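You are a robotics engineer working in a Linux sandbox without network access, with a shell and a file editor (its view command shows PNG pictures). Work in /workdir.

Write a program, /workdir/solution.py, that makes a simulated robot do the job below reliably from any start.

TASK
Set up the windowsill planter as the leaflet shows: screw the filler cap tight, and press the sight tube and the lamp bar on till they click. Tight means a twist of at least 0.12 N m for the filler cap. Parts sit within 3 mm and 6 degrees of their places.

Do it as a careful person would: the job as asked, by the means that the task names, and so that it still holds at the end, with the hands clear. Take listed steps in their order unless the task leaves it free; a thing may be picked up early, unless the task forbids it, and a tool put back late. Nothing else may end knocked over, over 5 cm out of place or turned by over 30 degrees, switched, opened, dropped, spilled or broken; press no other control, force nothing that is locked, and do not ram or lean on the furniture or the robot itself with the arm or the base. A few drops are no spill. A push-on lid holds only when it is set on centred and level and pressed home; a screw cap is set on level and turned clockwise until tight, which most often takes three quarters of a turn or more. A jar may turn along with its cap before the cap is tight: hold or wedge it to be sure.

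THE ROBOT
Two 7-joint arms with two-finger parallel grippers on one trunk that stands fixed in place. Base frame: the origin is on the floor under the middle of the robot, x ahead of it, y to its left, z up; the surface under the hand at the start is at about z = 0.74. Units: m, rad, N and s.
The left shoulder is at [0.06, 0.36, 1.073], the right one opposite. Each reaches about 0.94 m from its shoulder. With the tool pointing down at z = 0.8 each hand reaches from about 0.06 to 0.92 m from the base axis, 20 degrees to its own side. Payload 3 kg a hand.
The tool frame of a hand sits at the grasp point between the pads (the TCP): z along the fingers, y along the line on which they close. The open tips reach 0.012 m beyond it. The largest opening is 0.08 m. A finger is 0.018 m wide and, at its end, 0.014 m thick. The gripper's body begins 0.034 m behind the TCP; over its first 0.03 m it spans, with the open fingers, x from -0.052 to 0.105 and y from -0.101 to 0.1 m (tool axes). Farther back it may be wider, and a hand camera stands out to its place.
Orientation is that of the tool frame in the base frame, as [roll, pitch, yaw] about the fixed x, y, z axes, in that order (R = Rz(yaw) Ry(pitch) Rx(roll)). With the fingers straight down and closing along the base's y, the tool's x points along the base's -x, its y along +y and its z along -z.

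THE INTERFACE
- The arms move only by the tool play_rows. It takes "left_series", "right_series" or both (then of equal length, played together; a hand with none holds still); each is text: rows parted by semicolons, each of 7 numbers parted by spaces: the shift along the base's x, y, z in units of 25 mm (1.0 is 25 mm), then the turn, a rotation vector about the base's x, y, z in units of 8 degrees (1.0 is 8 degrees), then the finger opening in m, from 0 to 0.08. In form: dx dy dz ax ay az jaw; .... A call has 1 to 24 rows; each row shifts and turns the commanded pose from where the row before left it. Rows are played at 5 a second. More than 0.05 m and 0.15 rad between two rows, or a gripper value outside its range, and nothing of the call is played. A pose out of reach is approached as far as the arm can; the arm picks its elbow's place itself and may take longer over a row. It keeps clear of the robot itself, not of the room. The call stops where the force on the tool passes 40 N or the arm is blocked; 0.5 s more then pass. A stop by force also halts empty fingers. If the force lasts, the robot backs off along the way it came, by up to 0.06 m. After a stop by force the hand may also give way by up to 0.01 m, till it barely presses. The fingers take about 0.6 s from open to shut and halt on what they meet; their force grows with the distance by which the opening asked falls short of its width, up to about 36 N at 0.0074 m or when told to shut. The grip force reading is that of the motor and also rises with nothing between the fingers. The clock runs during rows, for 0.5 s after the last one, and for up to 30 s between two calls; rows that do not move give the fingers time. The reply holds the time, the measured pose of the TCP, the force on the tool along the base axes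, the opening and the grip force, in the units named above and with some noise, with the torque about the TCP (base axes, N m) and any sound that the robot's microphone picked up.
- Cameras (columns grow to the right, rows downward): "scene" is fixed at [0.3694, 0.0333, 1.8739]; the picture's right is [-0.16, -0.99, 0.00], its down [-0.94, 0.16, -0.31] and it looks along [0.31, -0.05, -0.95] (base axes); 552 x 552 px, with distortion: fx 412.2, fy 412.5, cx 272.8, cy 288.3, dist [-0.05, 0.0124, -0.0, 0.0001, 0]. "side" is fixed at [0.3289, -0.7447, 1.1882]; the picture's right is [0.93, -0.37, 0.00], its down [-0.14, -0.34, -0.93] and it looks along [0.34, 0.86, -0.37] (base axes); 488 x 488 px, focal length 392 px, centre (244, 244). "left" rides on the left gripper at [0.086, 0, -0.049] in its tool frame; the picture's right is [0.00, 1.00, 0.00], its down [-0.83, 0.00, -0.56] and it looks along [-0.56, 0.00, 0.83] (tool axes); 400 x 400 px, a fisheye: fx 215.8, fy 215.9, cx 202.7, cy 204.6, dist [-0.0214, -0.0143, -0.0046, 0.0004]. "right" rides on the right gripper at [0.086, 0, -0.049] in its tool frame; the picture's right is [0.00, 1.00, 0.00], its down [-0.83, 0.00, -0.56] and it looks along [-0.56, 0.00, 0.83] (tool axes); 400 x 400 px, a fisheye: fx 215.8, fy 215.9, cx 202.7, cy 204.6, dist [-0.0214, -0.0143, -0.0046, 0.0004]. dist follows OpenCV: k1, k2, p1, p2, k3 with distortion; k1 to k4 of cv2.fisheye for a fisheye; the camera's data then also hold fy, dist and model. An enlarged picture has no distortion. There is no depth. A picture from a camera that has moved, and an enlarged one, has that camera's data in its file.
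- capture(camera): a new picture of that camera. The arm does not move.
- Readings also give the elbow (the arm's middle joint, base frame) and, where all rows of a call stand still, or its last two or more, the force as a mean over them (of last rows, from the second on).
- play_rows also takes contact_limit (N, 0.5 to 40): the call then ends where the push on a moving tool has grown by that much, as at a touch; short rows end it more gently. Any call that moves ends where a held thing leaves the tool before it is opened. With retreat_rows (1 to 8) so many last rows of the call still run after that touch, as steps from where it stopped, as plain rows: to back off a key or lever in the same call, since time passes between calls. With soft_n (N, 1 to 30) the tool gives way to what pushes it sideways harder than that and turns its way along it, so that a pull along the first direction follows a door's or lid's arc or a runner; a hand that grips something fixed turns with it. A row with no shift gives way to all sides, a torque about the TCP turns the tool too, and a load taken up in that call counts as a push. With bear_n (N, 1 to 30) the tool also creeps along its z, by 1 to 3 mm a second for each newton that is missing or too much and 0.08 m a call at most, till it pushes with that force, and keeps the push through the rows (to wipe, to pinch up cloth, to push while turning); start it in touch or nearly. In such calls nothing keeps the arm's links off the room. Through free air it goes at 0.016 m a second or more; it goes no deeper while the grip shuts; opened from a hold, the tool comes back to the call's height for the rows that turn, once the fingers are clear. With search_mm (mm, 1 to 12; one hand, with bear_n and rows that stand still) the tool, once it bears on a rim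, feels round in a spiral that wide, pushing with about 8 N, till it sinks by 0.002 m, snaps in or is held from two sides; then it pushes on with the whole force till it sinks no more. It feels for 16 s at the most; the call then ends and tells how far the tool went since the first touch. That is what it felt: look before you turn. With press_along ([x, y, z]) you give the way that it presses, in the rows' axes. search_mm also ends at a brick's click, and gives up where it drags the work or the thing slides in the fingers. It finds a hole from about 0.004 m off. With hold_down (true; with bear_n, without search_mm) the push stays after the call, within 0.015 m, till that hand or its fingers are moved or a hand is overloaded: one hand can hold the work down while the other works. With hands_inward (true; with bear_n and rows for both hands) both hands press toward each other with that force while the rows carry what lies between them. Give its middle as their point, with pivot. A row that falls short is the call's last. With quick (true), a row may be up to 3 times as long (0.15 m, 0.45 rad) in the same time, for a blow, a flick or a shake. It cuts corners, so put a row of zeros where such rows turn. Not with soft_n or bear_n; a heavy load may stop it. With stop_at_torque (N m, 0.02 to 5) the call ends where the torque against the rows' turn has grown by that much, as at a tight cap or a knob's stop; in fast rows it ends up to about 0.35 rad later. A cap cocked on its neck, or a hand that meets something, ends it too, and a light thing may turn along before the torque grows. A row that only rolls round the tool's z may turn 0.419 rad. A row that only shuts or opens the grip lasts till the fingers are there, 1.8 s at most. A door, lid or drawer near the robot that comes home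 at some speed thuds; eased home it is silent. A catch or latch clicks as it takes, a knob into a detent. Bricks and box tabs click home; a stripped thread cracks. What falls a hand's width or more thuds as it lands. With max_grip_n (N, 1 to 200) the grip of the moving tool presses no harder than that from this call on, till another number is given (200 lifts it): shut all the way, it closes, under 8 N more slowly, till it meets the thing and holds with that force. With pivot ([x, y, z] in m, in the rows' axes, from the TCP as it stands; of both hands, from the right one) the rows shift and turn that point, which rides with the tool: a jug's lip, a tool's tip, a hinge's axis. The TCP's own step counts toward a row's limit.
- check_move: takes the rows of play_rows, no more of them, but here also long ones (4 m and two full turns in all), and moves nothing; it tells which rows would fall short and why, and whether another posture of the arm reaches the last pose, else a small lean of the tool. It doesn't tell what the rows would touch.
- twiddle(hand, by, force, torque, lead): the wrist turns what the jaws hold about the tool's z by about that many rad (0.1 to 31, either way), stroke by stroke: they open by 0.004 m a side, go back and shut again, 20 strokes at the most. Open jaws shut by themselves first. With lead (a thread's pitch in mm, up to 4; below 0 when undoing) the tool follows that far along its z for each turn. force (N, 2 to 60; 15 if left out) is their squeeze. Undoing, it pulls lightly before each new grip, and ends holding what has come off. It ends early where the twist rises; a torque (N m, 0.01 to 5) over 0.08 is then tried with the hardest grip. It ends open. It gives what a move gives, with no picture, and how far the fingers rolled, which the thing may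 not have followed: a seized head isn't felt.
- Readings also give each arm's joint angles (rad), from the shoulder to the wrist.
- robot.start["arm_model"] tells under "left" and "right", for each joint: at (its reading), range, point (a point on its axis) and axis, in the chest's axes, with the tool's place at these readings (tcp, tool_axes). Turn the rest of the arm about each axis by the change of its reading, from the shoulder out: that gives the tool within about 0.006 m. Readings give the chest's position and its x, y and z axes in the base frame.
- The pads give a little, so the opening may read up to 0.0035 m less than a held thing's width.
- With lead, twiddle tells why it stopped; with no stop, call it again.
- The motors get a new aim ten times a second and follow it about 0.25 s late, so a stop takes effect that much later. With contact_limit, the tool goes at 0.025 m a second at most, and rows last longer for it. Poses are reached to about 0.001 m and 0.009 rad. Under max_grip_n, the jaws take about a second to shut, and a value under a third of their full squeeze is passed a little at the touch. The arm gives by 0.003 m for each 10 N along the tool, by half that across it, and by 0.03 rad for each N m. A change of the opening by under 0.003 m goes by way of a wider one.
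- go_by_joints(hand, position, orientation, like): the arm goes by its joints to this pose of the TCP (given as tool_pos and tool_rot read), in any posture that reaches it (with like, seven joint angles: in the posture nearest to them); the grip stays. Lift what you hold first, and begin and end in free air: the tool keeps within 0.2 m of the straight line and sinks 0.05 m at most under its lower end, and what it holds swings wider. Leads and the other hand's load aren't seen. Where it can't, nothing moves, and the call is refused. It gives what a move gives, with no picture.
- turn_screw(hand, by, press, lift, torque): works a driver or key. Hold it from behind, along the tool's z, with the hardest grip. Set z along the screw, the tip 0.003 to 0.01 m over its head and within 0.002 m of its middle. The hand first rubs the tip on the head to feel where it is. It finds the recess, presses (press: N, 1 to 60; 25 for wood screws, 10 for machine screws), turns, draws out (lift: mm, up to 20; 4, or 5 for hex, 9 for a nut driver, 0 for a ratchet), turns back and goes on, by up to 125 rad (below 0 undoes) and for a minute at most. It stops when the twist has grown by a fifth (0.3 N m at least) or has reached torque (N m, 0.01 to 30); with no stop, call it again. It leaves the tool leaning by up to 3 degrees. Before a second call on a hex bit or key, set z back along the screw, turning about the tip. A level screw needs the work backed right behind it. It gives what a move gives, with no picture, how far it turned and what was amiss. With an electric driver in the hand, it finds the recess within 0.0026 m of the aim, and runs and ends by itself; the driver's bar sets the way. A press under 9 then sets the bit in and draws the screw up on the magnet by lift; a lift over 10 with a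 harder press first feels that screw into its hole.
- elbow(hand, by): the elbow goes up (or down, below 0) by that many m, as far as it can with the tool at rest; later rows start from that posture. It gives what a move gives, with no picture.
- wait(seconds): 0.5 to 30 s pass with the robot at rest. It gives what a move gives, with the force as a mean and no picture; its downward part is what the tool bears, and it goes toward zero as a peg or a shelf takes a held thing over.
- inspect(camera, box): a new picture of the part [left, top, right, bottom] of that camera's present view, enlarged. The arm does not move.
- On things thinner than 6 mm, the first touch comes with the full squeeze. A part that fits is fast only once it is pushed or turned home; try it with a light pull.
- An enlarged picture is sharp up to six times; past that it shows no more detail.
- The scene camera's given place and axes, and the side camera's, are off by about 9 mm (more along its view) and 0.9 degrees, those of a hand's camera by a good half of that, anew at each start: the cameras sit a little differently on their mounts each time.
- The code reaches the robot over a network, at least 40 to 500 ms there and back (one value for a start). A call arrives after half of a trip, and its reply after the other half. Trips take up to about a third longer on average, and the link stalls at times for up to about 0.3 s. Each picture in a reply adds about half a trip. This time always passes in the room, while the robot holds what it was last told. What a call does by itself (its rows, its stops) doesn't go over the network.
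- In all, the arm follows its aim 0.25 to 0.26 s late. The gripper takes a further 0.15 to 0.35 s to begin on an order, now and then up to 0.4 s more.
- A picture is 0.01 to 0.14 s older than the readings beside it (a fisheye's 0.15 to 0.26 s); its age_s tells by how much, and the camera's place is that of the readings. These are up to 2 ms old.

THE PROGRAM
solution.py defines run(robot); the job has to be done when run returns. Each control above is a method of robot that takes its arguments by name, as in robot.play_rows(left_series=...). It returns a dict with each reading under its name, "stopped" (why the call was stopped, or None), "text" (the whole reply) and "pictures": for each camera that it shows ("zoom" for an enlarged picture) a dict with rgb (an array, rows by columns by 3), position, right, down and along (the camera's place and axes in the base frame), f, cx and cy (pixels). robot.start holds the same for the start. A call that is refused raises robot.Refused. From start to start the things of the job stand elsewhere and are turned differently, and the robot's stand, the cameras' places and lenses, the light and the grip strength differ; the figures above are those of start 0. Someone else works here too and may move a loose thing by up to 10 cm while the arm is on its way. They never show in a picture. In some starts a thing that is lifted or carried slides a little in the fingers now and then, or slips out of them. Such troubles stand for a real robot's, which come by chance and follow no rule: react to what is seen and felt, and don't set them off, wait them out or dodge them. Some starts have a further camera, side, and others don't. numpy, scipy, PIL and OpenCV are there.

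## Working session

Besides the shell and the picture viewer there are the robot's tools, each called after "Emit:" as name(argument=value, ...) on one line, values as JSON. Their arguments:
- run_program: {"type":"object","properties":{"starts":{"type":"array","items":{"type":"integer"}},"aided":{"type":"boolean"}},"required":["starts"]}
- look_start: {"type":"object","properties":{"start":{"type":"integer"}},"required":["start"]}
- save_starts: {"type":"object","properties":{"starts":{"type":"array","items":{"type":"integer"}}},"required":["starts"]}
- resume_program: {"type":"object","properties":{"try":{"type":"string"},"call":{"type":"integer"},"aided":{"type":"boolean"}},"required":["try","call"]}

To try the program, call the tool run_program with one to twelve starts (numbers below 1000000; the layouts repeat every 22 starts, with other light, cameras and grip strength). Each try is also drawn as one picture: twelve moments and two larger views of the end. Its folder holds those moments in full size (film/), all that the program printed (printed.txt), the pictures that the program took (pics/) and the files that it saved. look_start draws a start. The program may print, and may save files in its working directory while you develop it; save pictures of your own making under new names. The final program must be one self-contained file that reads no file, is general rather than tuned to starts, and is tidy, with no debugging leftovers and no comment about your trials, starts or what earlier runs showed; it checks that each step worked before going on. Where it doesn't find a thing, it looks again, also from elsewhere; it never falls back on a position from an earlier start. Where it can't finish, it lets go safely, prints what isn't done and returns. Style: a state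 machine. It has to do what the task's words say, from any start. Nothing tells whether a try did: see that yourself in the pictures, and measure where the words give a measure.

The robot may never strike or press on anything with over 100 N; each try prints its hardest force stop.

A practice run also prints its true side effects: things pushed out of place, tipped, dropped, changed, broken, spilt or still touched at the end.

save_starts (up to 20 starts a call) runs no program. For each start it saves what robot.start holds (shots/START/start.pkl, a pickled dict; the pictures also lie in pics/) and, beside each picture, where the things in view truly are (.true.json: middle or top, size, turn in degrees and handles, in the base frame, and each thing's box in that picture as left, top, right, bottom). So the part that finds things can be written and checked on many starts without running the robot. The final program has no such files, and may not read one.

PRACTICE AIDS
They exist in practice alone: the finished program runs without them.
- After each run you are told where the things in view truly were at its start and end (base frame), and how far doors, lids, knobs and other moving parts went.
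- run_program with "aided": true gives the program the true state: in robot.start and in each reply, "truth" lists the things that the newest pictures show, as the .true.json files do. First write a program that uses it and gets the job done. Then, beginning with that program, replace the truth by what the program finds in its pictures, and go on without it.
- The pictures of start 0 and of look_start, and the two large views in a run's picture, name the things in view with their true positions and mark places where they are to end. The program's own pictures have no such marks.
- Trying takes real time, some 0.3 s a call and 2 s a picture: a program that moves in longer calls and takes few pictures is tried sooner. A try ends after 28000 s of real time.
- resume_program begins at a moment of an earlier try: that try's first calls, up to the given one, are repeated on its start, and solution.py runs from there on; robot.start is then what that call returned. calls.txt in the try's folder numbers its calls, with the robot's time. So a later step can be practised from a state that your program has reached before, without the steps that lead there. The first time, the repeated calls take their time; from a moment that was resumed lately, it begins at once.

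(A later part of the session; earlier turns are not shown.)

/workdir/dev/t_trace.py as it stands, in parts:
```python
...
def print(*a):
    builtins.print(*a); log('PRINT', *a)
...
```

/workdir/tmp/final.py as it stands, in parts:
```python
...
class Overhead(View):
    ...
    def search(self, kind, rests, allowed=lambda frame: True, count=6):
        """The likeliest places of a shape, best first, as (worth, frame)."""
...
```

View /workdir/tmp/m1.png

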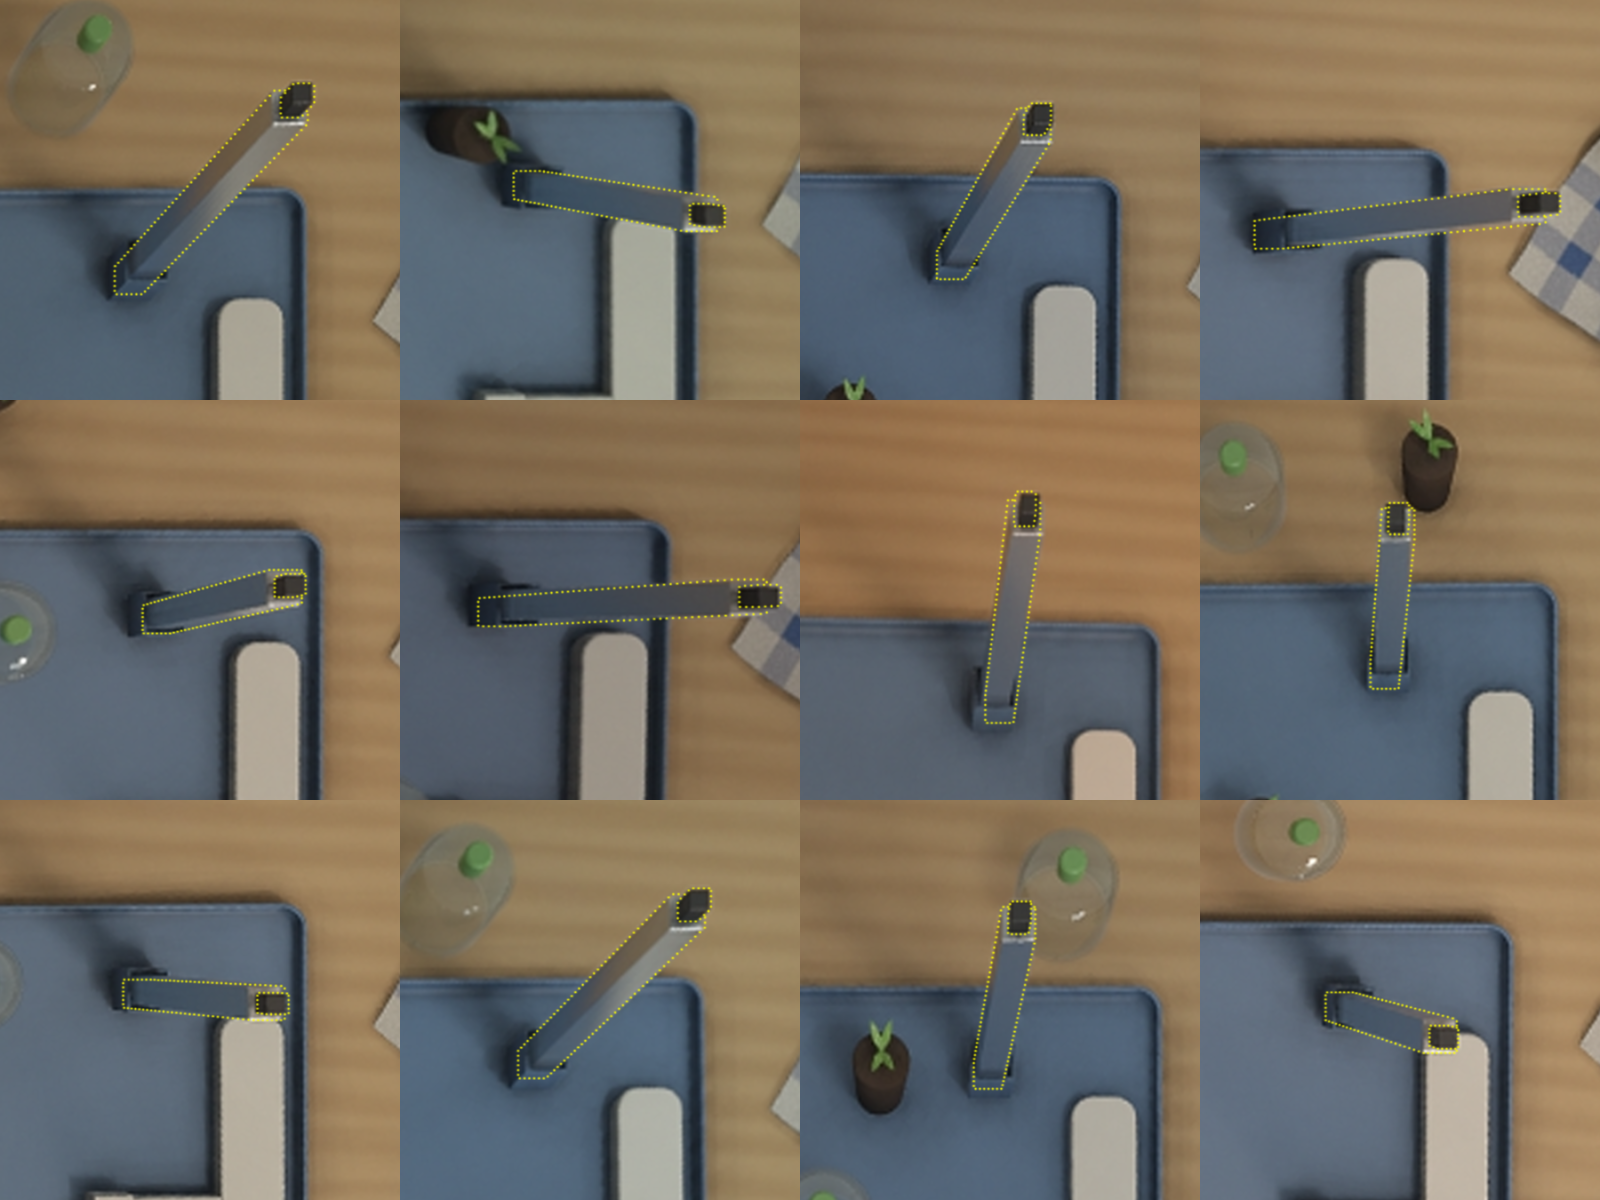

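View /workdir/tmp/m2.png

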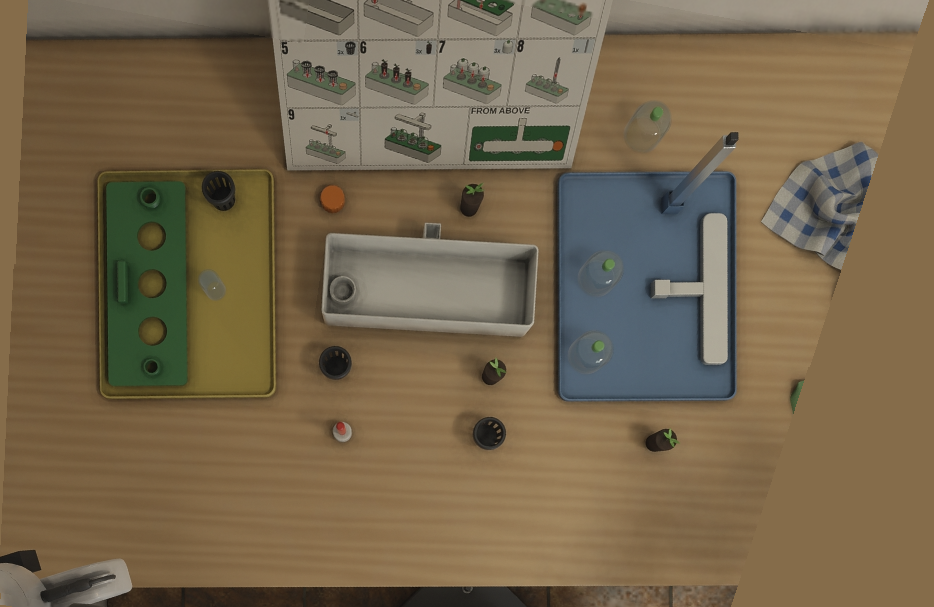

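```bash
cd /workdir/runs; for s in 49 53 55; do grep -m1 found 024_start$s/log.txt | cut -c1-330; grep "refresh *post" 024_start$s/log.txt | cut -c1-120; done
```

```text
  found leaf(0.86,0.05) yell(0.67,0.38) blue(0.67,-0.26) wall(1.05,0.00) deck(0.66,0.43) bar(0.66,-0.33) pot(0.58,0.32) pot(0.67,0.33) pot(0.77,0.30) floa(0.68,0.26) cap(0.67,0.08) dome(0.77,0.12) dome(0.75,-0.01) dome(0.66,-0.18) seed(0.61,-0.24) seed(0.45,-0.26) seed(0.69,-0.24) post(0.79,-0.30) tube(0.42,0.27) tank(0.48,0.04)
   fit refresh      post     #[353] sup 0.00 n[0] moved [0. 0. 0.] err [ 3.8  4.9 -1.5] tilt 0.0/0 yaw 1.0
   fit refresh      post     #[413] sup 0.75 n[77] moved [ 2.5 -7.8  0.2] err [ 6.2 -2.9 -1.3] tilt 0.0/0 yaw 1.9
   fit refresh      post     #[514] sup 0.91 n[118] moved [ 17.9 -15.4   1.8] err [20.6 -9.4  0.3] tilt 0.0/0 yaw 15.2
   fit refresh      post     #[544] sup 0.41 n[161] moved [-13.7  15.   -1. ] err [ 6.8  5.6 -0.7] tilt 0.0/0 yaw 18.7
   fit refresh      post     #[555] sup 0.92 n[165] moved [-2.6 -6.6  0.5] err [ 0.1 -0.6 -1. ] tilt 0.0/0 yaw 0.4
  found leaf(0.87,0.11) yell(0.67,0.48) blue(0.69,-0.22) wall(1.06,0.00) deck(0.66,0.54) bar(0.68,-0.28) pot(0.81,0.21) pot(0.47,0.18) pot(0.56,0.38) floa(0.44,0.31) cap(0.55,0.27) dome(0.80,-0.16) dome(0.68,-0.13) dome(0.57,-0.15) seed(0.93,-0.15) seed(0.43,-0.04) seed(0.55,0.17) post(0.81,-0.26) tube(0.52,0.02) tank(0.67,0.13)
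   fit refresh      post     #[415] sup 0.86 n[241] moved [0.3 8.7 0.7] err [ 0.2 -1.2 -0.8] tilt 0.0/0 yaw 0.2
   fit refresh      post     #[429] sup 0.84 n[124] moved [-13.2  -0.1   1.7] err [-13.2  -9.1   0.2] tilt 0.0/0 yaw -17
   fit refresh      post     #[479] sup 0.86 n[197] moved [ 0.2  6.1 -0.3] err [ 0.2 -1.8 -1.8] tilt 0.0/0 yaw 0.2
   fit refresh      post     #[507] sup 0.88 n[111] moved [19.9 -8.3  0.1] err [ 20.1 -10.1  -1.7] tilt 0.0/0 yaw -14.3
   fit refresh      post     #[537] sup 0.92 n[143] moved [11.9 -9.4  0. ] err [ 32.  -19.5  -1.6] tilt 0.0/0 yaw -24.2
   fit refresh      post     #[593] sup 0.55 n[174] moved [-23.6  10.7   1.2] err [ 8.4 -8.8 -0.4] tilt 0.0/0 yaw -28.0
   fit refresh      post     #[604] sup 0.91 n[180] moved [ 0.7  7.2 -0.4] err [ 0.7 -0.7 -1.9] tilt 0.0/0 yaw 0.2
  found leaf(0.90,0.08) yell(0.73,0.42) blue(0.73,-0.24) wall(1.09,0.00) deck(0.73,0.46) bar(0.72,-0.31) pot(0.77,0.33) pot(0.57,0.22) pot(0.46,0.30) floa(0.82,0.20) cap(0.92,0.33) dome(0.83,-0.05) dome(0.73,-0.19) dome(0.82,-0.17) seed(0.56,-0.06) seed(0.86,0.09) seed(0.58,-0.32) post(0.85,-0.33) tube(0.58,0.10) tank(0.70,0.08)
   fit refresh      post     #[483] sup 0.13 n[166] moved [-24.3  -4.3  -0.1] err [-21.2 -58.4  -1.6] tilt 0.0/0 yaw 0.5
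   fit refresh      post     #[509] sup 0.50 n[156] moved [10. 17. -0.] err [ 13.  -36.1  -2.5] tilt 0.0/1 yaw -0.0
   fit refresh      post     #[536] sup 0.19 n[167] moved [ -2.5 -20.8   0.4] err [  0.5 -74.9  -1.1] tilt 0.0/0 yaw -4.
   fit refresh      post     #[547] sup 0.86 n[172] moved [ 3.6  7.9 -0.7] err [ 2.7  0.5 -2.2] tilt 0.0/0 yaw -0.7
```

```bash
cd /workdir/runs; grep -A12 "^tighten" 024_start64/log.txt | cut -c1-150 | head -9; awk '$1>=134 && $1<=232 && $1+0==$1' 024_start64/calls.log | sed 's/real [0-9.]* //; s/<state.*run / /; s/<tighten[a-z<]*//; s/stopped in row/row/; s/(left hand).*//' | tr -s ' ' | cut -c1-125 | sed -n '1,32p;76,99p'
```

```text
tighten t=243 #132 cpu 27 tube
   fit measure_tank tank     #[134] sup 0.80 n[80] moved [ 0.3 -1.6 -0.7] err [-0.1 -0.1 -0.2] tilt 0.0/0 yaw 0.3
     #217 the torque grew by the amount asked; the commanded pose is now the mea   F [0.3 0.  0.5] z0.8226
  snug True by 0.021 F [-2.9  1.7 14.2] Mz 0.30 z 0.8225
   fit see_seated   cap      #[229] sup 1.00 n[266] moved [ 1.5 -0.3  1.2] err [-1.2  0.4  0.6] tilt 0.3/0
   fit measure_tank tank     #[231] sup 0.82 n[108] moved [33.2 -6.4 -1.3] err [-0.3  0.4 -0.8] tilt 0.0/0 yaw -0.2
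choose t=443 #231 cpu 29 tube
  plan tube left worth 2.99 at 0.826,0.283 h 1.05 lean -0.00 -> h -0.07 open 44 
   fit refresh      pot      #[233] sup 0.88 n[114] moved [ 1.3 -5.8 -2.7] err [-0.5  0.2 -0.7] tilt 0.0/0
134 248.7 tighten capture
135 250.5 go<move<settle<_settled l rows 3 [685.7 11.6 847.8] h 1.29 F [-0.1 0.4 0.6] M [0.02, 0.01, 0.02] w 45.7 
136 251.6 go<move<settle<_settled l rows 2 [686.3 10.6 847.1] h 1.29 F [ 0.6 -0.5 -0.2] M [0.02, 0.01, 0.01] w 45.7 
137 252.7 go<move<settle<_settled l rows 2 [686.7 12.2 847.7] h 1.29 F [ 0.6 -0.4 0.4] M [0.01, 0.02, -0.01] w 45.7 
138 253.8 go<move<settle<_settled l rows 2 [685.3 10.7 847.7] h 1.29 F [-0.6 0.1 0.2] M [0.03, -0.02, 0.0] w 45.7 
139 254.8 go<move<settle<_settled l rows 2 [687.4 10.3 848.2] h 1.29 F [-0.1 -0.1 -0.1] M [0.02, 0.01, -0.03] w 45.7 
140 256.7 go<move l rows 6 [686.9 11.3 822.4] h 1.29 F [-0.1 0.4 -0.7] M [0.01, -0.01, 0.02] w 45.7 
141 257.6 go<move l rows 1 [686.9 11.3 822.6] h 1.29 F [-0.2 -1.1 -0.2] M [0.0, -0.02, 0.01] w 45.7 
142 258.7 go<move<settle<_settled l rows 2 [686.9 11.4 822.6] h 1.29 F [-0.5 -0.3 0.5] M [0.0, 0.02, -0.03] w 45.7 
143 259.7 go<move<settle<_settled l rows 2 [686.1 10.4 822.5] h 1.29 F [ 0.9 -1. -0.7] M [-0.02, 0.01, 0.02] w 45.7 
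144 260.8 go<move<settle<_settled l rows 2 [685.9 11.2 822.6] h 1.29 F [-0.1 0.6 -0.2] M [-0.01, 0.02, -0.01] w 45.7 
145 261.9 go<move<settle<_settled l rows 2 [686.6 10.4 822.5] h 1.29 F [ 0. -0.2 -0.2] M [0.0, -0.01, -0.03] w 45.7 
146 263.0 go<move<settle<_settled l rows 2 [686.6 10.4 822.6] h 1.29 F [ 0.1 -0.4 -0.7] M [-0.01, -0.03, 0.02] w 45.7 
147 264.8 set_jaw l rows 1 [686.2 10.8 822.6] h 1.29 F [-0.6 -0.2 1. ] M [-0.01, -0.02, -0.02] w 34.2 
148 265.8 go<move<bear l rows 2 [686.4 10.7 822.6] h 1.29 F [-1.1 -0.1 4.4] M [0.01, -0.01, 0.01] w 34.2 
149 266.9 go<move<bear l rows 2 [687.1 10.4 822.6] h 1.29 F [-1.1 0.8 5.5] M [0.02, 0.04, 0.02] w 34.2 
150 272.4 go l rows 24 [686.9 9.9 822.2] h -0.14 F [-1.2 1.4 4.4] M [0.0, 0.01, 0.04] w 34.2 
151 277.9 go l rows 24 [687.2 9.5 821.3] h -1.58 F [-0.8 1.2 5. ] M [0.02, 0.01, 0.02] w 34.2 
152 283.4 go l rows 24 [686.2 10.3 821. ] h -3.01 F [-0.4 0.7 2.9] M [0.01, -0.02, 0.04] w 34.2 
153 284.5 go<move<bear l rows 2 [686.2 10.3 821. ] h -3.01 F [-0.4 -0.7 2.9] M [-0.02, 0.01, 0.01] w 34.2 
154 285.6 go<move<bear l rows 2 [686.1 10.3 821. ] h -3.01 F [0.4 0.3 0.3] M [0.0, 0.0, 0.01] w 34.2 
155 286.6 go<move<bear l rows 2 [686.1 10.3 821. ] h -3.01 F [ 0.2 -0.2 0.1] M [0.03, 0.0, -0.01] w 34.2 
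156 287.7 go<move<bear l rows 2 [687. 9.7 820.9] h -3.01 F [0.1 1.2 2.8] M [-0.02, 0.04, 0.04] w 34.2 
157 288.8 go<move<bear l rows 2 [686. 10. 821.] h -3.01 F [-0.6 -0.8 0.4] M [0.03, 0.04, 0.0] w 34.2 
158 290.1 set_jaw l rows 1 [686.1 10.1 820.9] h -3.01 F [ 0.1 -0.3 0.3] M [0.02, 0.03, 0.0] w 46.5 
159 295.6 go<move l rows 24 [686.3 10.4 823.3] h 0.33 F [0.2 0.2 0.8] M [0.01, 0.0, -0.04] w 46.5 
160 297.7 go<move l rows 7 [686.5 10.5 824.5] h 1.30 F [-0.3 -0.8 0.3] M [-0.01, -0.03, -0.01] w 46.5 
161 298.8 go<move<settle<_settled l rows 2 [686.6 10.8 824.3] h 1.29 F [-0.1 0.3 0.7] M [0.02, 0.01, -0.01] w 46.5 
162 299.9 go<move<settle<_settled l rows 2 [685.9 9.9 822.4] h 1.29 F [ 1.1 0.1 -0.4] M [-0.02, 0.01, 0.01] w 46.5 
163 301.1 go<move<settle<_settled l rows 2 [686.5 10.7 821.2] h 1.29 F [-0.8 -0.2 -0.6] M [-0.01, 0.01, -0.01] w 46.5 
164 302.2 go<move<settle<_settled l rows 2 [686.4 10.6 822.4] h 1.30 F [-0.4 -0.3 0.5] M [0.05, -0.02, 0.0] w 46.5 
165 303.3 go<move<settle<_settled l rows 2 [686.6 11.6 822.4] h 1.29 F [ 0.2 0. -0.2] M [0.04, -0.01, 0.02] w 46.5 
209 409.8 go<move<settle<_settled l rows 2 [686.5 10.7 822.2] h 1.29 F [-0.3 0.7 0.6] M [-0.01, 0.0, -0.01] w 45.9 
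210 410.9 go<move<settle<_settled l rows 2 [686.7 10.3 823.3] h 1.30 F [-0.2 0.4 -0.5] M [0.02, 0.0, 0.0] w 45.9 
211 412.7 set_jaw l rows 1 [686.6 10.3 823.2] h 1.30 F [-0.2 -0.1 -0.6] M [0.03, 0.03, -0.03] w 34.5 
212 413.7 go<move<bear l rows 2 [686.7 10.2 823.2] h 1.30 F [0.3 0.8 3.4] M [0.03, -0.01, -0.03] w 34.5 
213 414.8 go<move<bear l rows 2 [686.7 10.2 823.2] h 1.30 F [ 0. -0.3 4.7] M [0.01, 0.04, 0.02] w 34.5 
214 415.9 go<move<bear l rows 2 [687.1 9.9 823.2] h 1.30 F [-1. 1.1 7.8] M [0.03, 0.05, 0.04] w 34.5 
215 417.0 go<move<bear l rows 2 [687.1 9.9 823.2] h 1.30 F [-0.7 0.2 6.7] M [0.05, 0.05, 0.03] w 34.5 
216 422.9 go l rows 24 [687.2 11.3 822.6] h -0.13 F [-1.4 2.4 6.2] M [0.08, 0.04, 0.15] w 34.5 
217 426.9 go l rows 24 [686.6 10.6 822.6] h -0.60 F [0.3 0. 0.5] M [-0.01, -0.02, -0.03] w 34.5 row 9 
218 427.9 go<move<bear<snug l rows 2 [687.6 10.2 822.7] h -0.60 F [-0.9 0.2 3.7] M [0.0, 0.01, 0.02] w 34.5 
219 429.0 go<move<bear<snug l rows 2 [687.7 10.2 822.6] h -0.60 F [-1.8 1.8 7.7] M [-0.01, 0.03, 0.02] w 34.5 
220 430.1 go<move<bear<snug l rows 2 [687.8 10.1 822.6] h -0.60 F [-1.7 0.1 11.2] M [0.03, 0.04, 0.04] w 34.5 
221 431.1 go<move<bear<snug l rows 2 [687.8 10.1 822.6] h -0.60 F [-3.2 1.4 14.8] M [0.02, 0.04, 0.03] w 34.5 
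222 432.0 go<move<snug<_snugged l rows 1 [687.8 10.1 822.6] h -0.60 F [-0.9 -0.3 13.1] M [-0.08, 0.03, 0.24] w 34.5 
223 432.9 go<move<snug<_snugged l rows 1 [688. 10.1 822.6] h -0.60 F [-3.4 0.9 13.3] M [-0.05, 0.01, 0.23] w 34.5 
224 433.8 go<move<snug<_snugged l rows 1 [688.2 9.9 822.5] h -0.61 F [-2.9 1.7 14.2] M [-0.05, 0.02, 0.3] w 34.5 
225 434.8 go<move<bear l rows 2 [687.9 10.1 822.5] h -0.61 F [ 0.7 -1.1 7.8] M [-0.07, -0.02, 0.24] w 34.5 
226 435.9 go<move<bear l rows 2 [687.4 10.6 822.5] h -0.61 F [ 0.1 -1.1 2.6] M [-0.07, -0.04, 0.22] w 34.5 
227 437.2 set_jaw l rows 1 [687.1 10.8 821. ] h -0.62 F [-0.4 0.3 0.4] M [-0.03, -0.01, -0.01] w 45.4 
228 439.2 go<move l rows 7 [686.1 11.1 869.6] h -0.62 F [ 0.2 -0.5 0.2] M [-0.01, -0.02, -0.01] w 45.4 
229 439.2 see_seated inspect
230 442.8 go<move<travel<look_at l rows 12 [638.6 157.6 965.8] h -0.34 F [1.1 0.4 0. ] M [0.02, 0.01, 0.0] w 45.4 
231 442.8 look_at capture
232 448.0 go<move<travel<look_at l rows 18 [820.2 276.9 879.2] h 1.05 F [-1. 0.4 -0.1] M [0.02, 0.02, -0.02] w 43.6 
```

```bash
cd /workdir; cat > tmp/prof.py <<'E'
import sys,collections
T=collections.defaultdict(lambda:[0,0,0]); 
for d in sys.argv[1:]:
    t0=0
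    for l in open(d+'/calls.log'):
        if not l[0].isdigit(): continue
        w=l.split(); k=w[4]; k='pic' if w[-1] in('capture','inspect') else next((x for x in('settle','bear','travel','park','set_jaw','snug','sink','let_go','pick','tighten') if x in k),k)
        T[k][0]+=1; T[k][1]+=float(w[1])-t0; T[k][2]+=float(w[3]); t0=float(w[1])
n=len(sys.argv)-1
for k,v in sorted(T.items(),key=lambda x:-x[1][2]): print(k,[round(x/n) for x in v])
print('all',[round(sum(v[i] for v in T.values())/n) for i in range(3)])
E
python3 tmp/prof.py runs/024_start{55,59}; cat runs/024_start{55,59,44,65}/calls.log | grep "settled in" | awk '{print $3}' | sort | uniq -c; grep -h -A0 "tighten.* rows 24" runs/024_start*/calls.log | grep " go<tighten" | sed 's/.*M \[[^,]*,[^,]*, \([^]]*\)\].*w [0-9.]* *\(stop\)\?.*/\1 \2/' | sort -n | uniq -c | tr '\n' ';'
```

```text
travel [86, 417, 393]
settle [222, 340, 334]
pic [106, 0, 223]
tighten [24, 116, 147]
sink [19, 77, 140]
bear [44, 61, 111]
set_jaw [41, 71, 99]
pick [31, 74, 90]
park [7, 38, 32]
let_go [16, 37, 32]
snug [14, 17, 26]
go<recover<state<run [0, 2, 1]
all [610, 1248, 1626]
     16 1
     32 2
     22 3
     18 4
    136 5
      1 -0.11 ;      1 -0.1 ;      2 -0.08 ;      1 -0.07 ;      2 -0.04 ;      4 -0.03 ;      6 -0.02 ;      6 -0.01 ;     13 0.0 ;     18 0.01 ;     21 0.02 ;     17 0.03 ;     15 0.04 ;      7 0.05 ;      2 0.06 ;      1 0.07 ;      1 0.12 ;      2 0.15 ;
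```

```bash
cd /workdir/runs; grep -B3 -A14 "^pick t=184\|^align t=198" 024_start51/log.txt | cut -c1-140 | head -14; awk '$1>=74 && $1<=86 && $1+0==$1' 024_start51/calls.log | sed 's/real [0-9.]* //; s/<state.*run / /; s/stopped in row/row/' | tr -s ' ' | cut -c1-165; grep -h "see_held" 024_start*/log.txt | python3 -c "
import sys,re
for l in sys.stdin:
    m=[float(x) for x in re.search(r'moved \[([^\]]*)',l).group(1).split()]
    if max(map(abs,m))>2.5: print(re.sub(r'\s+',' ',l)[14:130])"; grep -c see_held 024_start*/log.txt | awk -F: '{s+=$2} END{print s}'
```

```text
pick t=172 #66 cpu 23 deck
   fit pick         deck     #[68, 66] sup 0.75 n[116, 155] moved [ 0.   0.1 -0.1] err [-0.9  0.  -1.2] tilt 0.0/0 yaw 0.1
  width 14.0
align t=198 #81 cpu 23 deck
     #82 the held thing left the tool; the commanded pose is now the measured o   F [-0.8  0.2  0.3] z0.8160
  EXC Trouble('stopped in row 1 (left hand): the held thing left the tool; the commanded pose is now the measured one') ['align:1402', 'trav
PRINT Setback: stopped in row 1 (left hand): the held thing left the tool; the commanded pose is now the measured one
recover t=199 #82 cpu 23 deck
survey t=203 #84 cpu 23 deck
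  found leaf(0.84,0.08) yell(0.67,0.40) blue(0.66,-0.23) wall(1.03,0.00) deck(0.66,0.46) bar(0.65,-0.30) pot(0.53,0.35) pot(0.73,0.30) pot(0
calibrate t=208 #92 cpu 32 deck
  mount left [-0.7  3.9 -1.   6.4 -5.5 -2.7] drift [-4.  -5.5  0. ] err [20.4 15.2  0.5] tilt 0.0/0 yaw -0.5
choose t=208 #92 cpu 32 deck
  plan deck left worth 3.17 at 0.664,0.464 h 0.01 lean -0.00 -> h -0.97 open 26 
74 187.4 go<move<pick<state l rows 9 [667. 496.8 772.2] h 0.01 F [-0.3 0.3 -0.6] M [0.0, -0.04, 0.03] w 25.4 
75 188.9 go<move<settle<_settled l rows 2 [666.6 496.1 767.7] h 0.01 F [-0.3 0.7 -0.6] M [0.02, 0.01, 0.02] w 25.4 
76 190.3 go<move<settle<_settled l rows 2 [666.4 497.2 767.9] h -0.00 F [ 1.1 -0.3 0.6] M [-0.02, 0.0, 0.0] w 25.4 
77 191.7 go<move<settle<_settled l rows 2 [665. 497.5 766.7] h -0.00 F [ 0.3 0.1 -0.4] M [0.01, 0.01, -0.03] w 25.4 
78 193.1 go<move<settle<_settled l rows 2 [666.6 496.8 768.5] h 0.01 F [ 0.1 0.1 -0.2] M [-0.01, 0.0, 0.0] w 25.4 
79 194.6 go<move<settle<_settled l rows 2 [666.4 496.8 767.4] h 0.01 F [-1. -0.4 -0.6] M [0.01, -0.02, 0.02] w 25.4 
80 196.2 set_jaw<pick l rows 1 [666.4 496.8 767.5] h 0.01 F [ 0.4 0.4 -0.1] M [0.1, -0.2, 0.01] w 11.6 
81 198.2 go<move<pick<state l rows 5 [665.2 497.4 815.4] h 0.01 F [ 0.9 0.1 -0.3] M [-0.01, 0.02, -0.02] w 14.0 
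82 199.4 go<move<travel<align l rows 24 [665. 498.3 816. ] h 0.01 F [-0.8 0.2 0.3] M [-0.04, -0.08, -0.01] w 0.1 row 1 (left hand): the held thing left the tool; the
83 201.1 set_jaw<recover l rows 1 [665.2 497.7 815.1] h 0.01 F [ 0.5 -0.2 0.8] M [-0.02, -0.04, 0.02] w 14.1 
84 203.1 go<recover l rows 5 [665. 496.4 862.4] h 0.01 F [ 0.2 -0.3 -0.6] M [0.0, -0.01, 0.01] w 14.1 
85 208.1 go<move<park<survey l rows 16 [ 289.5 569.4 1048.8] h 0.30 F [-0.6 0.5 0.6] M [0.02, 0.01, 0.03] w 14.1 
86 208.1 survey capture
dome #[541] sup 0.79 n[198] moved [-1.6 3.5 0.5] err [ 0.1 1.3 -0.1] tilt 2.2/0 
pot #[310] sup 0.87 n[118] moved [-1.8 -0.8 -2.6] err [-0.2 -0.8 -2.5] tilt 0.6/0 
pot #[334] sup 0.99 n[118] moved [ 0.3 -0.4 -2.6] err [-0.3 0.6 -0.1] tilt 0.3/0 
pot #[364] sup 0.99 n[121] moved [ 1.1 0.5 -3.1] err [ 0.4 0.1 -0.6] tilt 0.3/0 
seedling #[418] sup 0.70 n[209] moved [ 3. -2.3 0. ] err [ 1.8 -0.8 4.7] tilt 3.9/0 
seedling #[448] sup 0.63 n[180] moved [-5.9 6.1 6.6] err [-2.9 2.3 6.8] tilt 7.0/0 
seedling #[459] sup 0.63 n[177] moved [-5.6 7. 6.6] err [-5.8 7.5 12.2] tilt 7.4/11 
post #[619] sup 0.95 n[212] moved [ 3.7 -0.8 0.3] err [-0.8 -0.9 0.1] tilt 1.9/0 yaw -0.2 
pot #[294] sup 0.98 n[132] moved [ 0. 0. -6.9] err [-0.3 0.3 -0.6] tilt 0.5/0 
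bar #[592] sup 0.92 n[37] moved [ 2.2 0.3 -4.8] err [0.8 0.8 0.6] tilt 3.9/7 yaw 0.1 
117
```

```bash
cd /workdir/runs; awk '(($1>=388 && $1<=392) || ($1>=411 && $1<=426) || ($1>=440 && $1<=448)) && $1+0==$1' 024_start51/calls.log | sed 's/real [0-9.]* //; s/<state.*run / /; s/stopped in row/row/; s/go<move<//; s/M \[.*\] w/w/' | tr -s ' ' | cut -c1-110; grep -h -B12 "  width" 024_start*/log.txt | grep "^pick\|  width" | paste - - | awk '{print $6, $8}' | sort | awk '{a[$1]=a[$1]" "$2} END{for(k in a) print k, a[k]}'
```

```text
388 842.5 set_jaw<pick r rows 1 [788.8 -51.9 801.3] h 2.44 F [-1.4 -0.1 3.7] w 24.7 
389 844.6 set_jaw<recover r rows 1 [788.9 -51.9 799.3] h 2.44 F [-0.4 -0.3 0.9] w 38.6 
390 846.6 go<recover r rows 5 [788.3 -52.1 847.1] h 2.44 F [-0.6 -0.2 0.3] w 38.6 
391 852.6 park<survey r rows 24 [ 339.7 -520.5 1049.2] h -0.03 F [ 1.2 -0.6 0.1] w 38.6 
392 854.2 park<survey r rows 3 [ 289.3 -570. 1048.9] h -0.30 F [-0.5 0.1 -0.6] w 38.6 
411 891.3 settle<_settled r rows 2 [785.6 -57. 799.2] h 0.35 F [ 0.5 -0.4 -1.6] w 44.6 
412 892.7 settle<_settled r rows 2 [785.6 -57.2 798.3] h 0.35 F [-0.1 0. -0.2] w 44.6 
413 894.6 set_jaw<pick r rows 1 [785.6 -57.3 798.2] h 0.35 F [ 0.7 0.5 -0.6] w 29.9 
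414 896.7 pick<state r rows 5 [785.1 -57.8 846.8] h 0.35 F [-1.4 0.7 -0.5] w 29.9 
415 901.5 travel<align r rows 19 [511. 80.8 921.6] h 0.97 F [-0.9 -0.5 -0.5] w 29.9 
416 901.5 align capture
417 905.2 travel<align r rows 8 [516.6 79.3 883.7] h 0.97 F [-0.3 0.7 -0.1] w 29.9 
418 905.2 align inspect
419 908.1 settle<_settled r rows 3 [513.2 78.3 875.5] h 0.97 F [ 0.1 -0.4 -0.5] w 29.9 
420 909.5 settle<_settled r rows 2 [513.4 77. 874.8] h 0.96 F [ 0.2 -0.2 0. ] w 29.9 
421 910.9 settle<_settled r rows 2 [513.6 78.1 875. ] h 0.96 F [ 0.6 -0.3 -0.1] w 29.9 
422 915.9 go<sink<_sunk<lower r rows 20 [514. 78. 834.5] h 0.96 F [-0.1 -0.1 -0.8] w 29.9 row 20 (right hand):
423 917.5 go<sink<_sunk<lower r rows 3 [513.1 78.2 834.4] h 0.96 F [0.7 0.6 0.2] w 29.9 row 3 (right hand): th
424 918.9 set_jaw<let_go<release<state r rows 1 [513.2 78.2 834.3] h 0.96 F [-0.5 0.5 0.2] w 44.8 
425 921.3 let_go<release r rows 7 [513.5 78.3 882.8] h 0.96 F [ 0.2 0.2 -0.8] w 44.8 
426 921.3 see_seated<check inspect
440 947.9 settle<_settled r rows 2 [ 725.9 -169.2 802.5] h 0.34 F [ 1. -0.3 -1.1] w 44.8 
441 950.1 set_jaw<pick r rows 1 [ 726.1 -168.8 802.4] h 0.34 F [-0.3 0. -0.1] w 30.0 
442 952.1 pick<state r rows 5 [ 726. -167.8 850.6] h 0.34 F [-0.3 0. -0.4] w 30.0 
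443 957.9 travel<align r rows 23 [477.4 135.5 925.5] h 1.82 F [-0.4 0.5 0.5] w 30.0 
444 957.9 align capture
445 961.6 travel<align r rows 8 [472.8 144. 885. ] h 1.83 F [ 0.7 -0.2 0.9] w 23.4 
446 967.6 travel<recover r rows 24 [ 725.5 -168.1 850.4] h 0.34 F [-0.5 0.1 0.2] w 23.4 
447 969.1 travel<recover r rows 2 [ 725.6 -168.6 850.3] h 0.34 F [-0.8 0.5 -1. ] w 23.4 
448 972.3 travel<recover r rows 11 [ 727. -169.4 850.9] h 0.34 F [ 0.3 0.2 -0.6] w 23.3 
cap  29.6 33.9 34.0 34.1 34.2 34.5 35.0 35.0 35.0 35.0
seedling  15.5 29.3 29.3 29.4 29.4 29.4 29.4 29.4 29.4 29.5 29.5 29.5 29.6 29.6 29.6 29.6 29.7 29.8 29.9 29.9 30.0 30.0
pot  45.1 45.3 45.5 45.6 45.6 45.6 45.7 45.7 45.7 45.7 45.8 45.8 45.8 45.9 45.9 46.0 46.0 46.0 46.0 46.0 46.0 46.3 46.4
tube  29.0 29.1 29.5 29.5 29.8 29.8 30.0 30.1
deck  11.2 11.6 11.6 11.7 11.7 11.7 11.7 11.7 11.7 11.8 11.8 11.9 11.9 11.9 11.9 11.9 14.0
dome  13.4 13.4 13.5 13.5 13.5 13.5 13.6 13.6 13.6 13.6 13.7 13.7 13.7 13.8 13.9 13.9 14.0 14.3 15.2 15.6
post  15.3 15.3 15.3 15.4 15.6
float  10.9 10.9 11.0 11.2 11.3 11.3 11.3 11.4 11.4 11.4 11.4 11.5
bar  21.2 21.3 21.3 21.3 21.3 21.3 21.3 21.4 21.4 21.4 21.4 21.5 21.5 21.6 21.6 21.6 21.7 21.7 21.7 21.7 21.7 21.7 21.7 21.7 21.8 21.8 21.8 21.9 21.9 21.9 21.9 22.0 22.0 22.0 22.1
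```

```bash
cd /workdir; ls; wc -l dev/*.py; cat build.sh; cat tmp/w.py; cat dev/a_head.py dev/b_shapes.py
```

```text
__pycache__
build.sh
dev
pics
runs
shots
solution.py
start0
tmp
  111 dev/a_head.py
  118 dev/b_shapes.py
  221 dev/b_view.py
   58 dev/base0.py
  164 dev/c_find.py
  211 dev/d_arm.py
  264 dev/e_plan.py
  489 dev/f_job.py
   41 dev/t_common.py
   98 dev/t_trace.py
   83 dev/vis0.py
 1858 total
#!/bin/bash
# build.sh [trace] [extra files]
cd /workdir
cat dev/a_head.py dev/b_shapes.py dev/b_view.py dev/c_find.py dev/d_arm.py dev/e_plan.py dev/f_job.py > tmp/final.py
if [ "$1" = trace ]; then shift; cat tmp/final.py "$@" dev/t_trace.py > solution.py; else cp tmp/final.py solution.py; fi
python3 -m py_compile solution.py && python3 -m pyflakes tmp/final.py 2>/dev/null; wc -l solution.py
WATCHDOG = 3300
"""Sets up the windowsill planter in the order of its leaflet.

Every part goes through the same states: find it, plan a grasp, pick it up, look at it in the
fingers, carry it, seat it and check it. Things are found by colour and then measured by fitting
their outlines to the pictures of the hand cameras, which are first calibrated on the tank.
"""
import copy
import functools
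import itertools
from collections import Counter
from dataclasses import dataclass, field, replace

import cv2
import numpy as np

TABLE = 0.74
UP = np.array([0.0, 0.0, 1.0])
DOWN = np.diag([-1.0, 1.0, -1.0])
HANDS = ("left", "right")


class Trouble(Exception):
    """A step did not go as it should."""


# ---------------------------------------------------------------- geometry

def vec(*values):
    return np.array(values, float)


def unit(v):
    return v / (np.linalg.norm(v, axis=-1, keepdims=True) + 1e-12)


def norm(v):
    return float(np.linalg.norm(v))


def wrap(angle, period=2 * np.pi):
    return (angle + period / 2) % period - period / 2


def turn(rotvec):
    return cv2.Rodrigues(np.array(rotvec, float))[0]


def turn_of(rotation):
    """Rotation vector of a rotation by less than half a turn."""
    skew = vec(rotation[2, 1] - rotation[1, 2], rotation[0, 2] - rotation[2, 0],
               rotation[1, 0] - rotation[0, 1]) / 2
    return unit(skew) * np.arctan2(norm(skew), (np.trace(rotation) - 1) / 2)


def about_z(angle):
    return turn((0, 0, angle))


@dataclass
class Frame:
    """A rigid placement: origin p and axes R."""
    p: np.ndarray
    R: np.ndarray = field(default_factory=lambda: np.eye(3))

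    def __matmul__(self, other):
        return Frame(self.p + self.R @ other.p, self.R @ other.R)

    def out(self, points):
        return np.asarray(points) @ self.R.T + self.p

    def into(self, points):
        return (np.asarray(points) - self.p) @ self.R

    def inverse(self):
        return Frame(-self.R.T @ self.p, self.R.T)

    def moved(self, shift):
        return Frame(self.p + shift, self.R)

    def raised(self, height):
        return self.moved(height * UP)

    def nudged(self, step):
        """Shifted by step[:3] and turned by step[3:], both along its own axes."""
        return self @ Frame(step[:3], turn(step[3:]))

    @property
    def yaw(self):
        return float(np.arctan2(-self.R[0, 1], self.R[1, 1]))

    @property
    def tilt(self):
        return float(np.arccos(np.clip(self.R[2, 2], -1, 1)))


def freedoms(frame, pivot=None, x=0.0, y=0.0, z=0.0, roll=0.0, pitch=0.0, yaw=0.0):
    """Shifts along and turns about a pivot's axes (by default the base's), each as a nudge of a frame."""
    pivot = frame.inverse() @ (pivot or Frame(frame.p))
    shifts = [(*size * axis, 0, 0, 0) for size, axis in zip((x, y, z), pivot.R.T) if size]
    turns = [(*np.cross(pivot.p, size * axis), *size * axis) for size, axis in zip((roll, pitch, yaw), pivot.R.T) if size]
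    return np.array(shifts + turns)


def upright(x, y, z, yaw=0.0):
    return Frame(vec(x, y, z), about_z(yaw))


def tool_axes(yaw, lean=0.0):
    """Fingers down; a positive lean swings them toward the hand camera's side."""
    return about_z(yaw) @ turn((0, lean, 0)) @ DOWN



# ---------------------------------------------------------------- shapes (sizes given in mm)

class Solid:
    """A convex upright piece: a rounded oblong whose sides step in with the height.

    The profile lists (height, inset). A solid without a colour is only a line to be seen.
    """

    def __init__(self, colour, half, corner, profile, at=(0, 0)):
        self.colour = colour
        self.half, self.corner, self.at = vec(*half) / 1000, corner / 1000, vec(*at) / 1000
        self.profile = np.array(profile, float) / 1000
        self.low, self.high = self.profile[[0, -1], 0]
        self.points = np.vstack([self.loop(z, inset) for z, inset in self.profile])

    def loop(self, z, inset):
        angle = (np.arange(40) + 0.5) * np.pi / 20
        way = np.column_stack([np.cos(angle), np.sin(angle)])
        corner = max(self.corner - inset, 0)
        flat = self.at + np.sign(way) * (self.half - inset - corner) + corner * way
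        return np.column_stack([flat, np.full(len(flat), z)])

    def inset(self, z):
        return float(np.interp(z, *self.profile.T))

    def altered(self, floor=-1.0, lift=0.0):
        """The part of it that lies above a floor, lifted."""
        floor = max(floor, self.low)
        profile = np.array([(floor, self.inset(floor)), *self.profile[self.profile[:, 0] > floor]]) + (lift, 0)
        return Solid(self.colour, 1000 * self.half, 1000 * self.corner, 1000 * profile, 1000 * self.at)

    def skin(self):
        """Points spread over its sides and top."""
        gap = max(0.005, self.half.min() / 8)
        rings = [self.loop(z, self.inset(z)) for z in np.arange(self.high, self.low, -3 * gap)]
        rings += [self.loop(self.high, inset) for inset in np.arange(2 * gap, self.half.min(), 2 * gap)]
        points = []
        for ring in rings:
            ring = np.vstack([ring, ring[:1]])
            along = np.cumsum([0, *np.linalg.norm(np.diff(ring, axis=0), axis=1)])
            points += [np.column_stack([np.interp(np.arange(0, along[-1], gap), along, axis) for axis in ring.T])]
        return np.vstack(points)

    def distance(self, points):
        """From each point; zero within."""
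        x, y = (np.maximum(np.abs(points[:, i] - self.at[i]) - self.half[i] + self.corner, 0) for i in (0, 1))
        height = np.maximum(self.low - points[:, 2], points[:, 2] - self.high)
        return np.hypot(np.maximum(np.hypot(x, y) - self.corner, 0), np.maximum(height, 0))


def turned(colour, *profile, at=(0, 0)):
    """A round piece from its (height, radius) pairs."""
    widest = max(radius for _, radius in profile)
    return Solid(colour, (widest, widest), widest, [(z, widest - radius) for z, radius in profile], at)


def block(colour, half, low, high, at=(0, 0), corner=0.5):
    return Solid(colour, half, corner, [(low, 0), (high, 0)], at)


WELL, NECK, SOCKET, FIN, LAMP_BLOCK = (-124, -7.5), (124, -7.5), (0, 72), (0, 34), (0, 43.2)
HOLES = ((-70, -7.5), (0, -7.5), (70, -7.5))

SHAPES = {
    "tank": [Solid("white", (150, 58), 7, [(0, 2), (2, 0), (60, 0), (61, 0.7)]),
             block("white", (11.3, 11.3), 0, 54, SOCKET),
             block(None, (147, 55), 61, 61, corner=4)],
    "float": [turned("white", (0, 11.4), (2.4, 13.8), (20.6, 13.8), (21.6, 12.8)),
              turned("red", (22, 5.85), (78.2, 5.85), (79.8, 4.3))],
    "deck": [block("green", (149.8, 57.9), 7, 10.7, corner=8),
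             block("green", (30, 6), 10.7, 24, FIN, corner=3),
             turned("green", (10.7, 12), (19, 12), at=WELL),
             turned("green", (10.7, 13), (21, 13), at=NECK),
             *[turned("hole", (z, 21.3), at=hole) for hole in HOLES for z in (6.7, 10.7)]],
    "cap": [turned("orange", (0, 17.4), (15, 17.4), (16, 16.4))],
    "tube": [turned("clear", (0, 15.1), (49, 15.1), (50, 14.3))],
    "pot": [turned("dark", (0, 16.8), (32.6, 20.6)), turned("dark", (32.6, 23.35), (41.2, 23.35), (42.5, 22))],
    "seedling": [turned("dark", (0, 12.2), (1, 13), (46.8, 15.5))],
    "dome": [turned("clear", (0, 27.55), (38, 27.55), (47, 25.3), (52.4, 16)),
             turned("leaf", (52.4, 7.35), (62.5, 7.35), (64.5, 5.4))],
    "post": [block("metal", (7.9, 7.9), 0, 190.5), block("dark", (4.8, 4.8), 190.5, 203)],
    "bar": [block("white", (110, 17.8), 2, 10.2, (0, -36.4), corner=10.5),
            block("white", (9, 26), 1, 11.3, (0, 7)),
            block("white", (11, 11), 0.3, 17.5, LAMP_BLOCK)],
    "leaflet": [block("white", (210, 44), -1, 0, (0, 44)), block(None, (300, 100), -1, -1, (0, 180))],
    "yellow tray": [block("yellow", (168, 130), 0, 10, corner=12)],
    "blue tray": [block("blue", (168, 130), 0, 10, corner=12)],
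}


def walls(length, width, height):
    return [block("wall", half, 0, height, (side * x, side * y)) for side in (-1, 1)
            for half, x, y in (((length, 1.5), 0, width - 1.5), ((1.5, width), length - 1.5, 0))]


# What the hand has to keep clear of, where that differs from what is seen.
BULK = {**{kind: [solid for solid in solids if solid.colour not in (None, "hole")] for kind, solids in SHAPES.items()},
        "tank": walls(150, 58, 61) + SHAPES["tank"][1:2],
        "seedling": SHAPES["seedling"] + [turned("leaf", (47, 16), (68, 16))],
        "leaflet": [block("white", (210, 149), -120, 0, (0, 149))],
        "wall": [block("white", (700, 200), 0, 400, (0, 200))],
        "yellow tray": walls(168, 130, 11), "blue tray": walls(168, 130, 11)}
SKIN = {kind: np.vstack([solid.skin() for solid in solids]) for kind, solids in BULK.items()}

# The gripper's blocks stand in a frame whose z points back from the TCP, x away from the camera.
BACKWARD = Frame(np.zeros(3), DOWN)
HAND_BODY = [block("hand", (24, 102), 34, 112, corner=10), block("hand", (14, 17), 42, 82, (38, 0))]
HAND_CAMERA = block("hand", (41, 21), 41, 95, (-64, 0))


@functools.cache
def finger_blocks(opening):
    """The fingers at an opening in mm."""
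    return [solid for side in (-1, 1) for solid in (
        block("hand", (9, 7), -12.3, 9, (0, side * (opening / 2 + 7))),
        block("hand", (10.5, 10), 9, 34, (0, side * (opening / 2 + 17.5))))]
```

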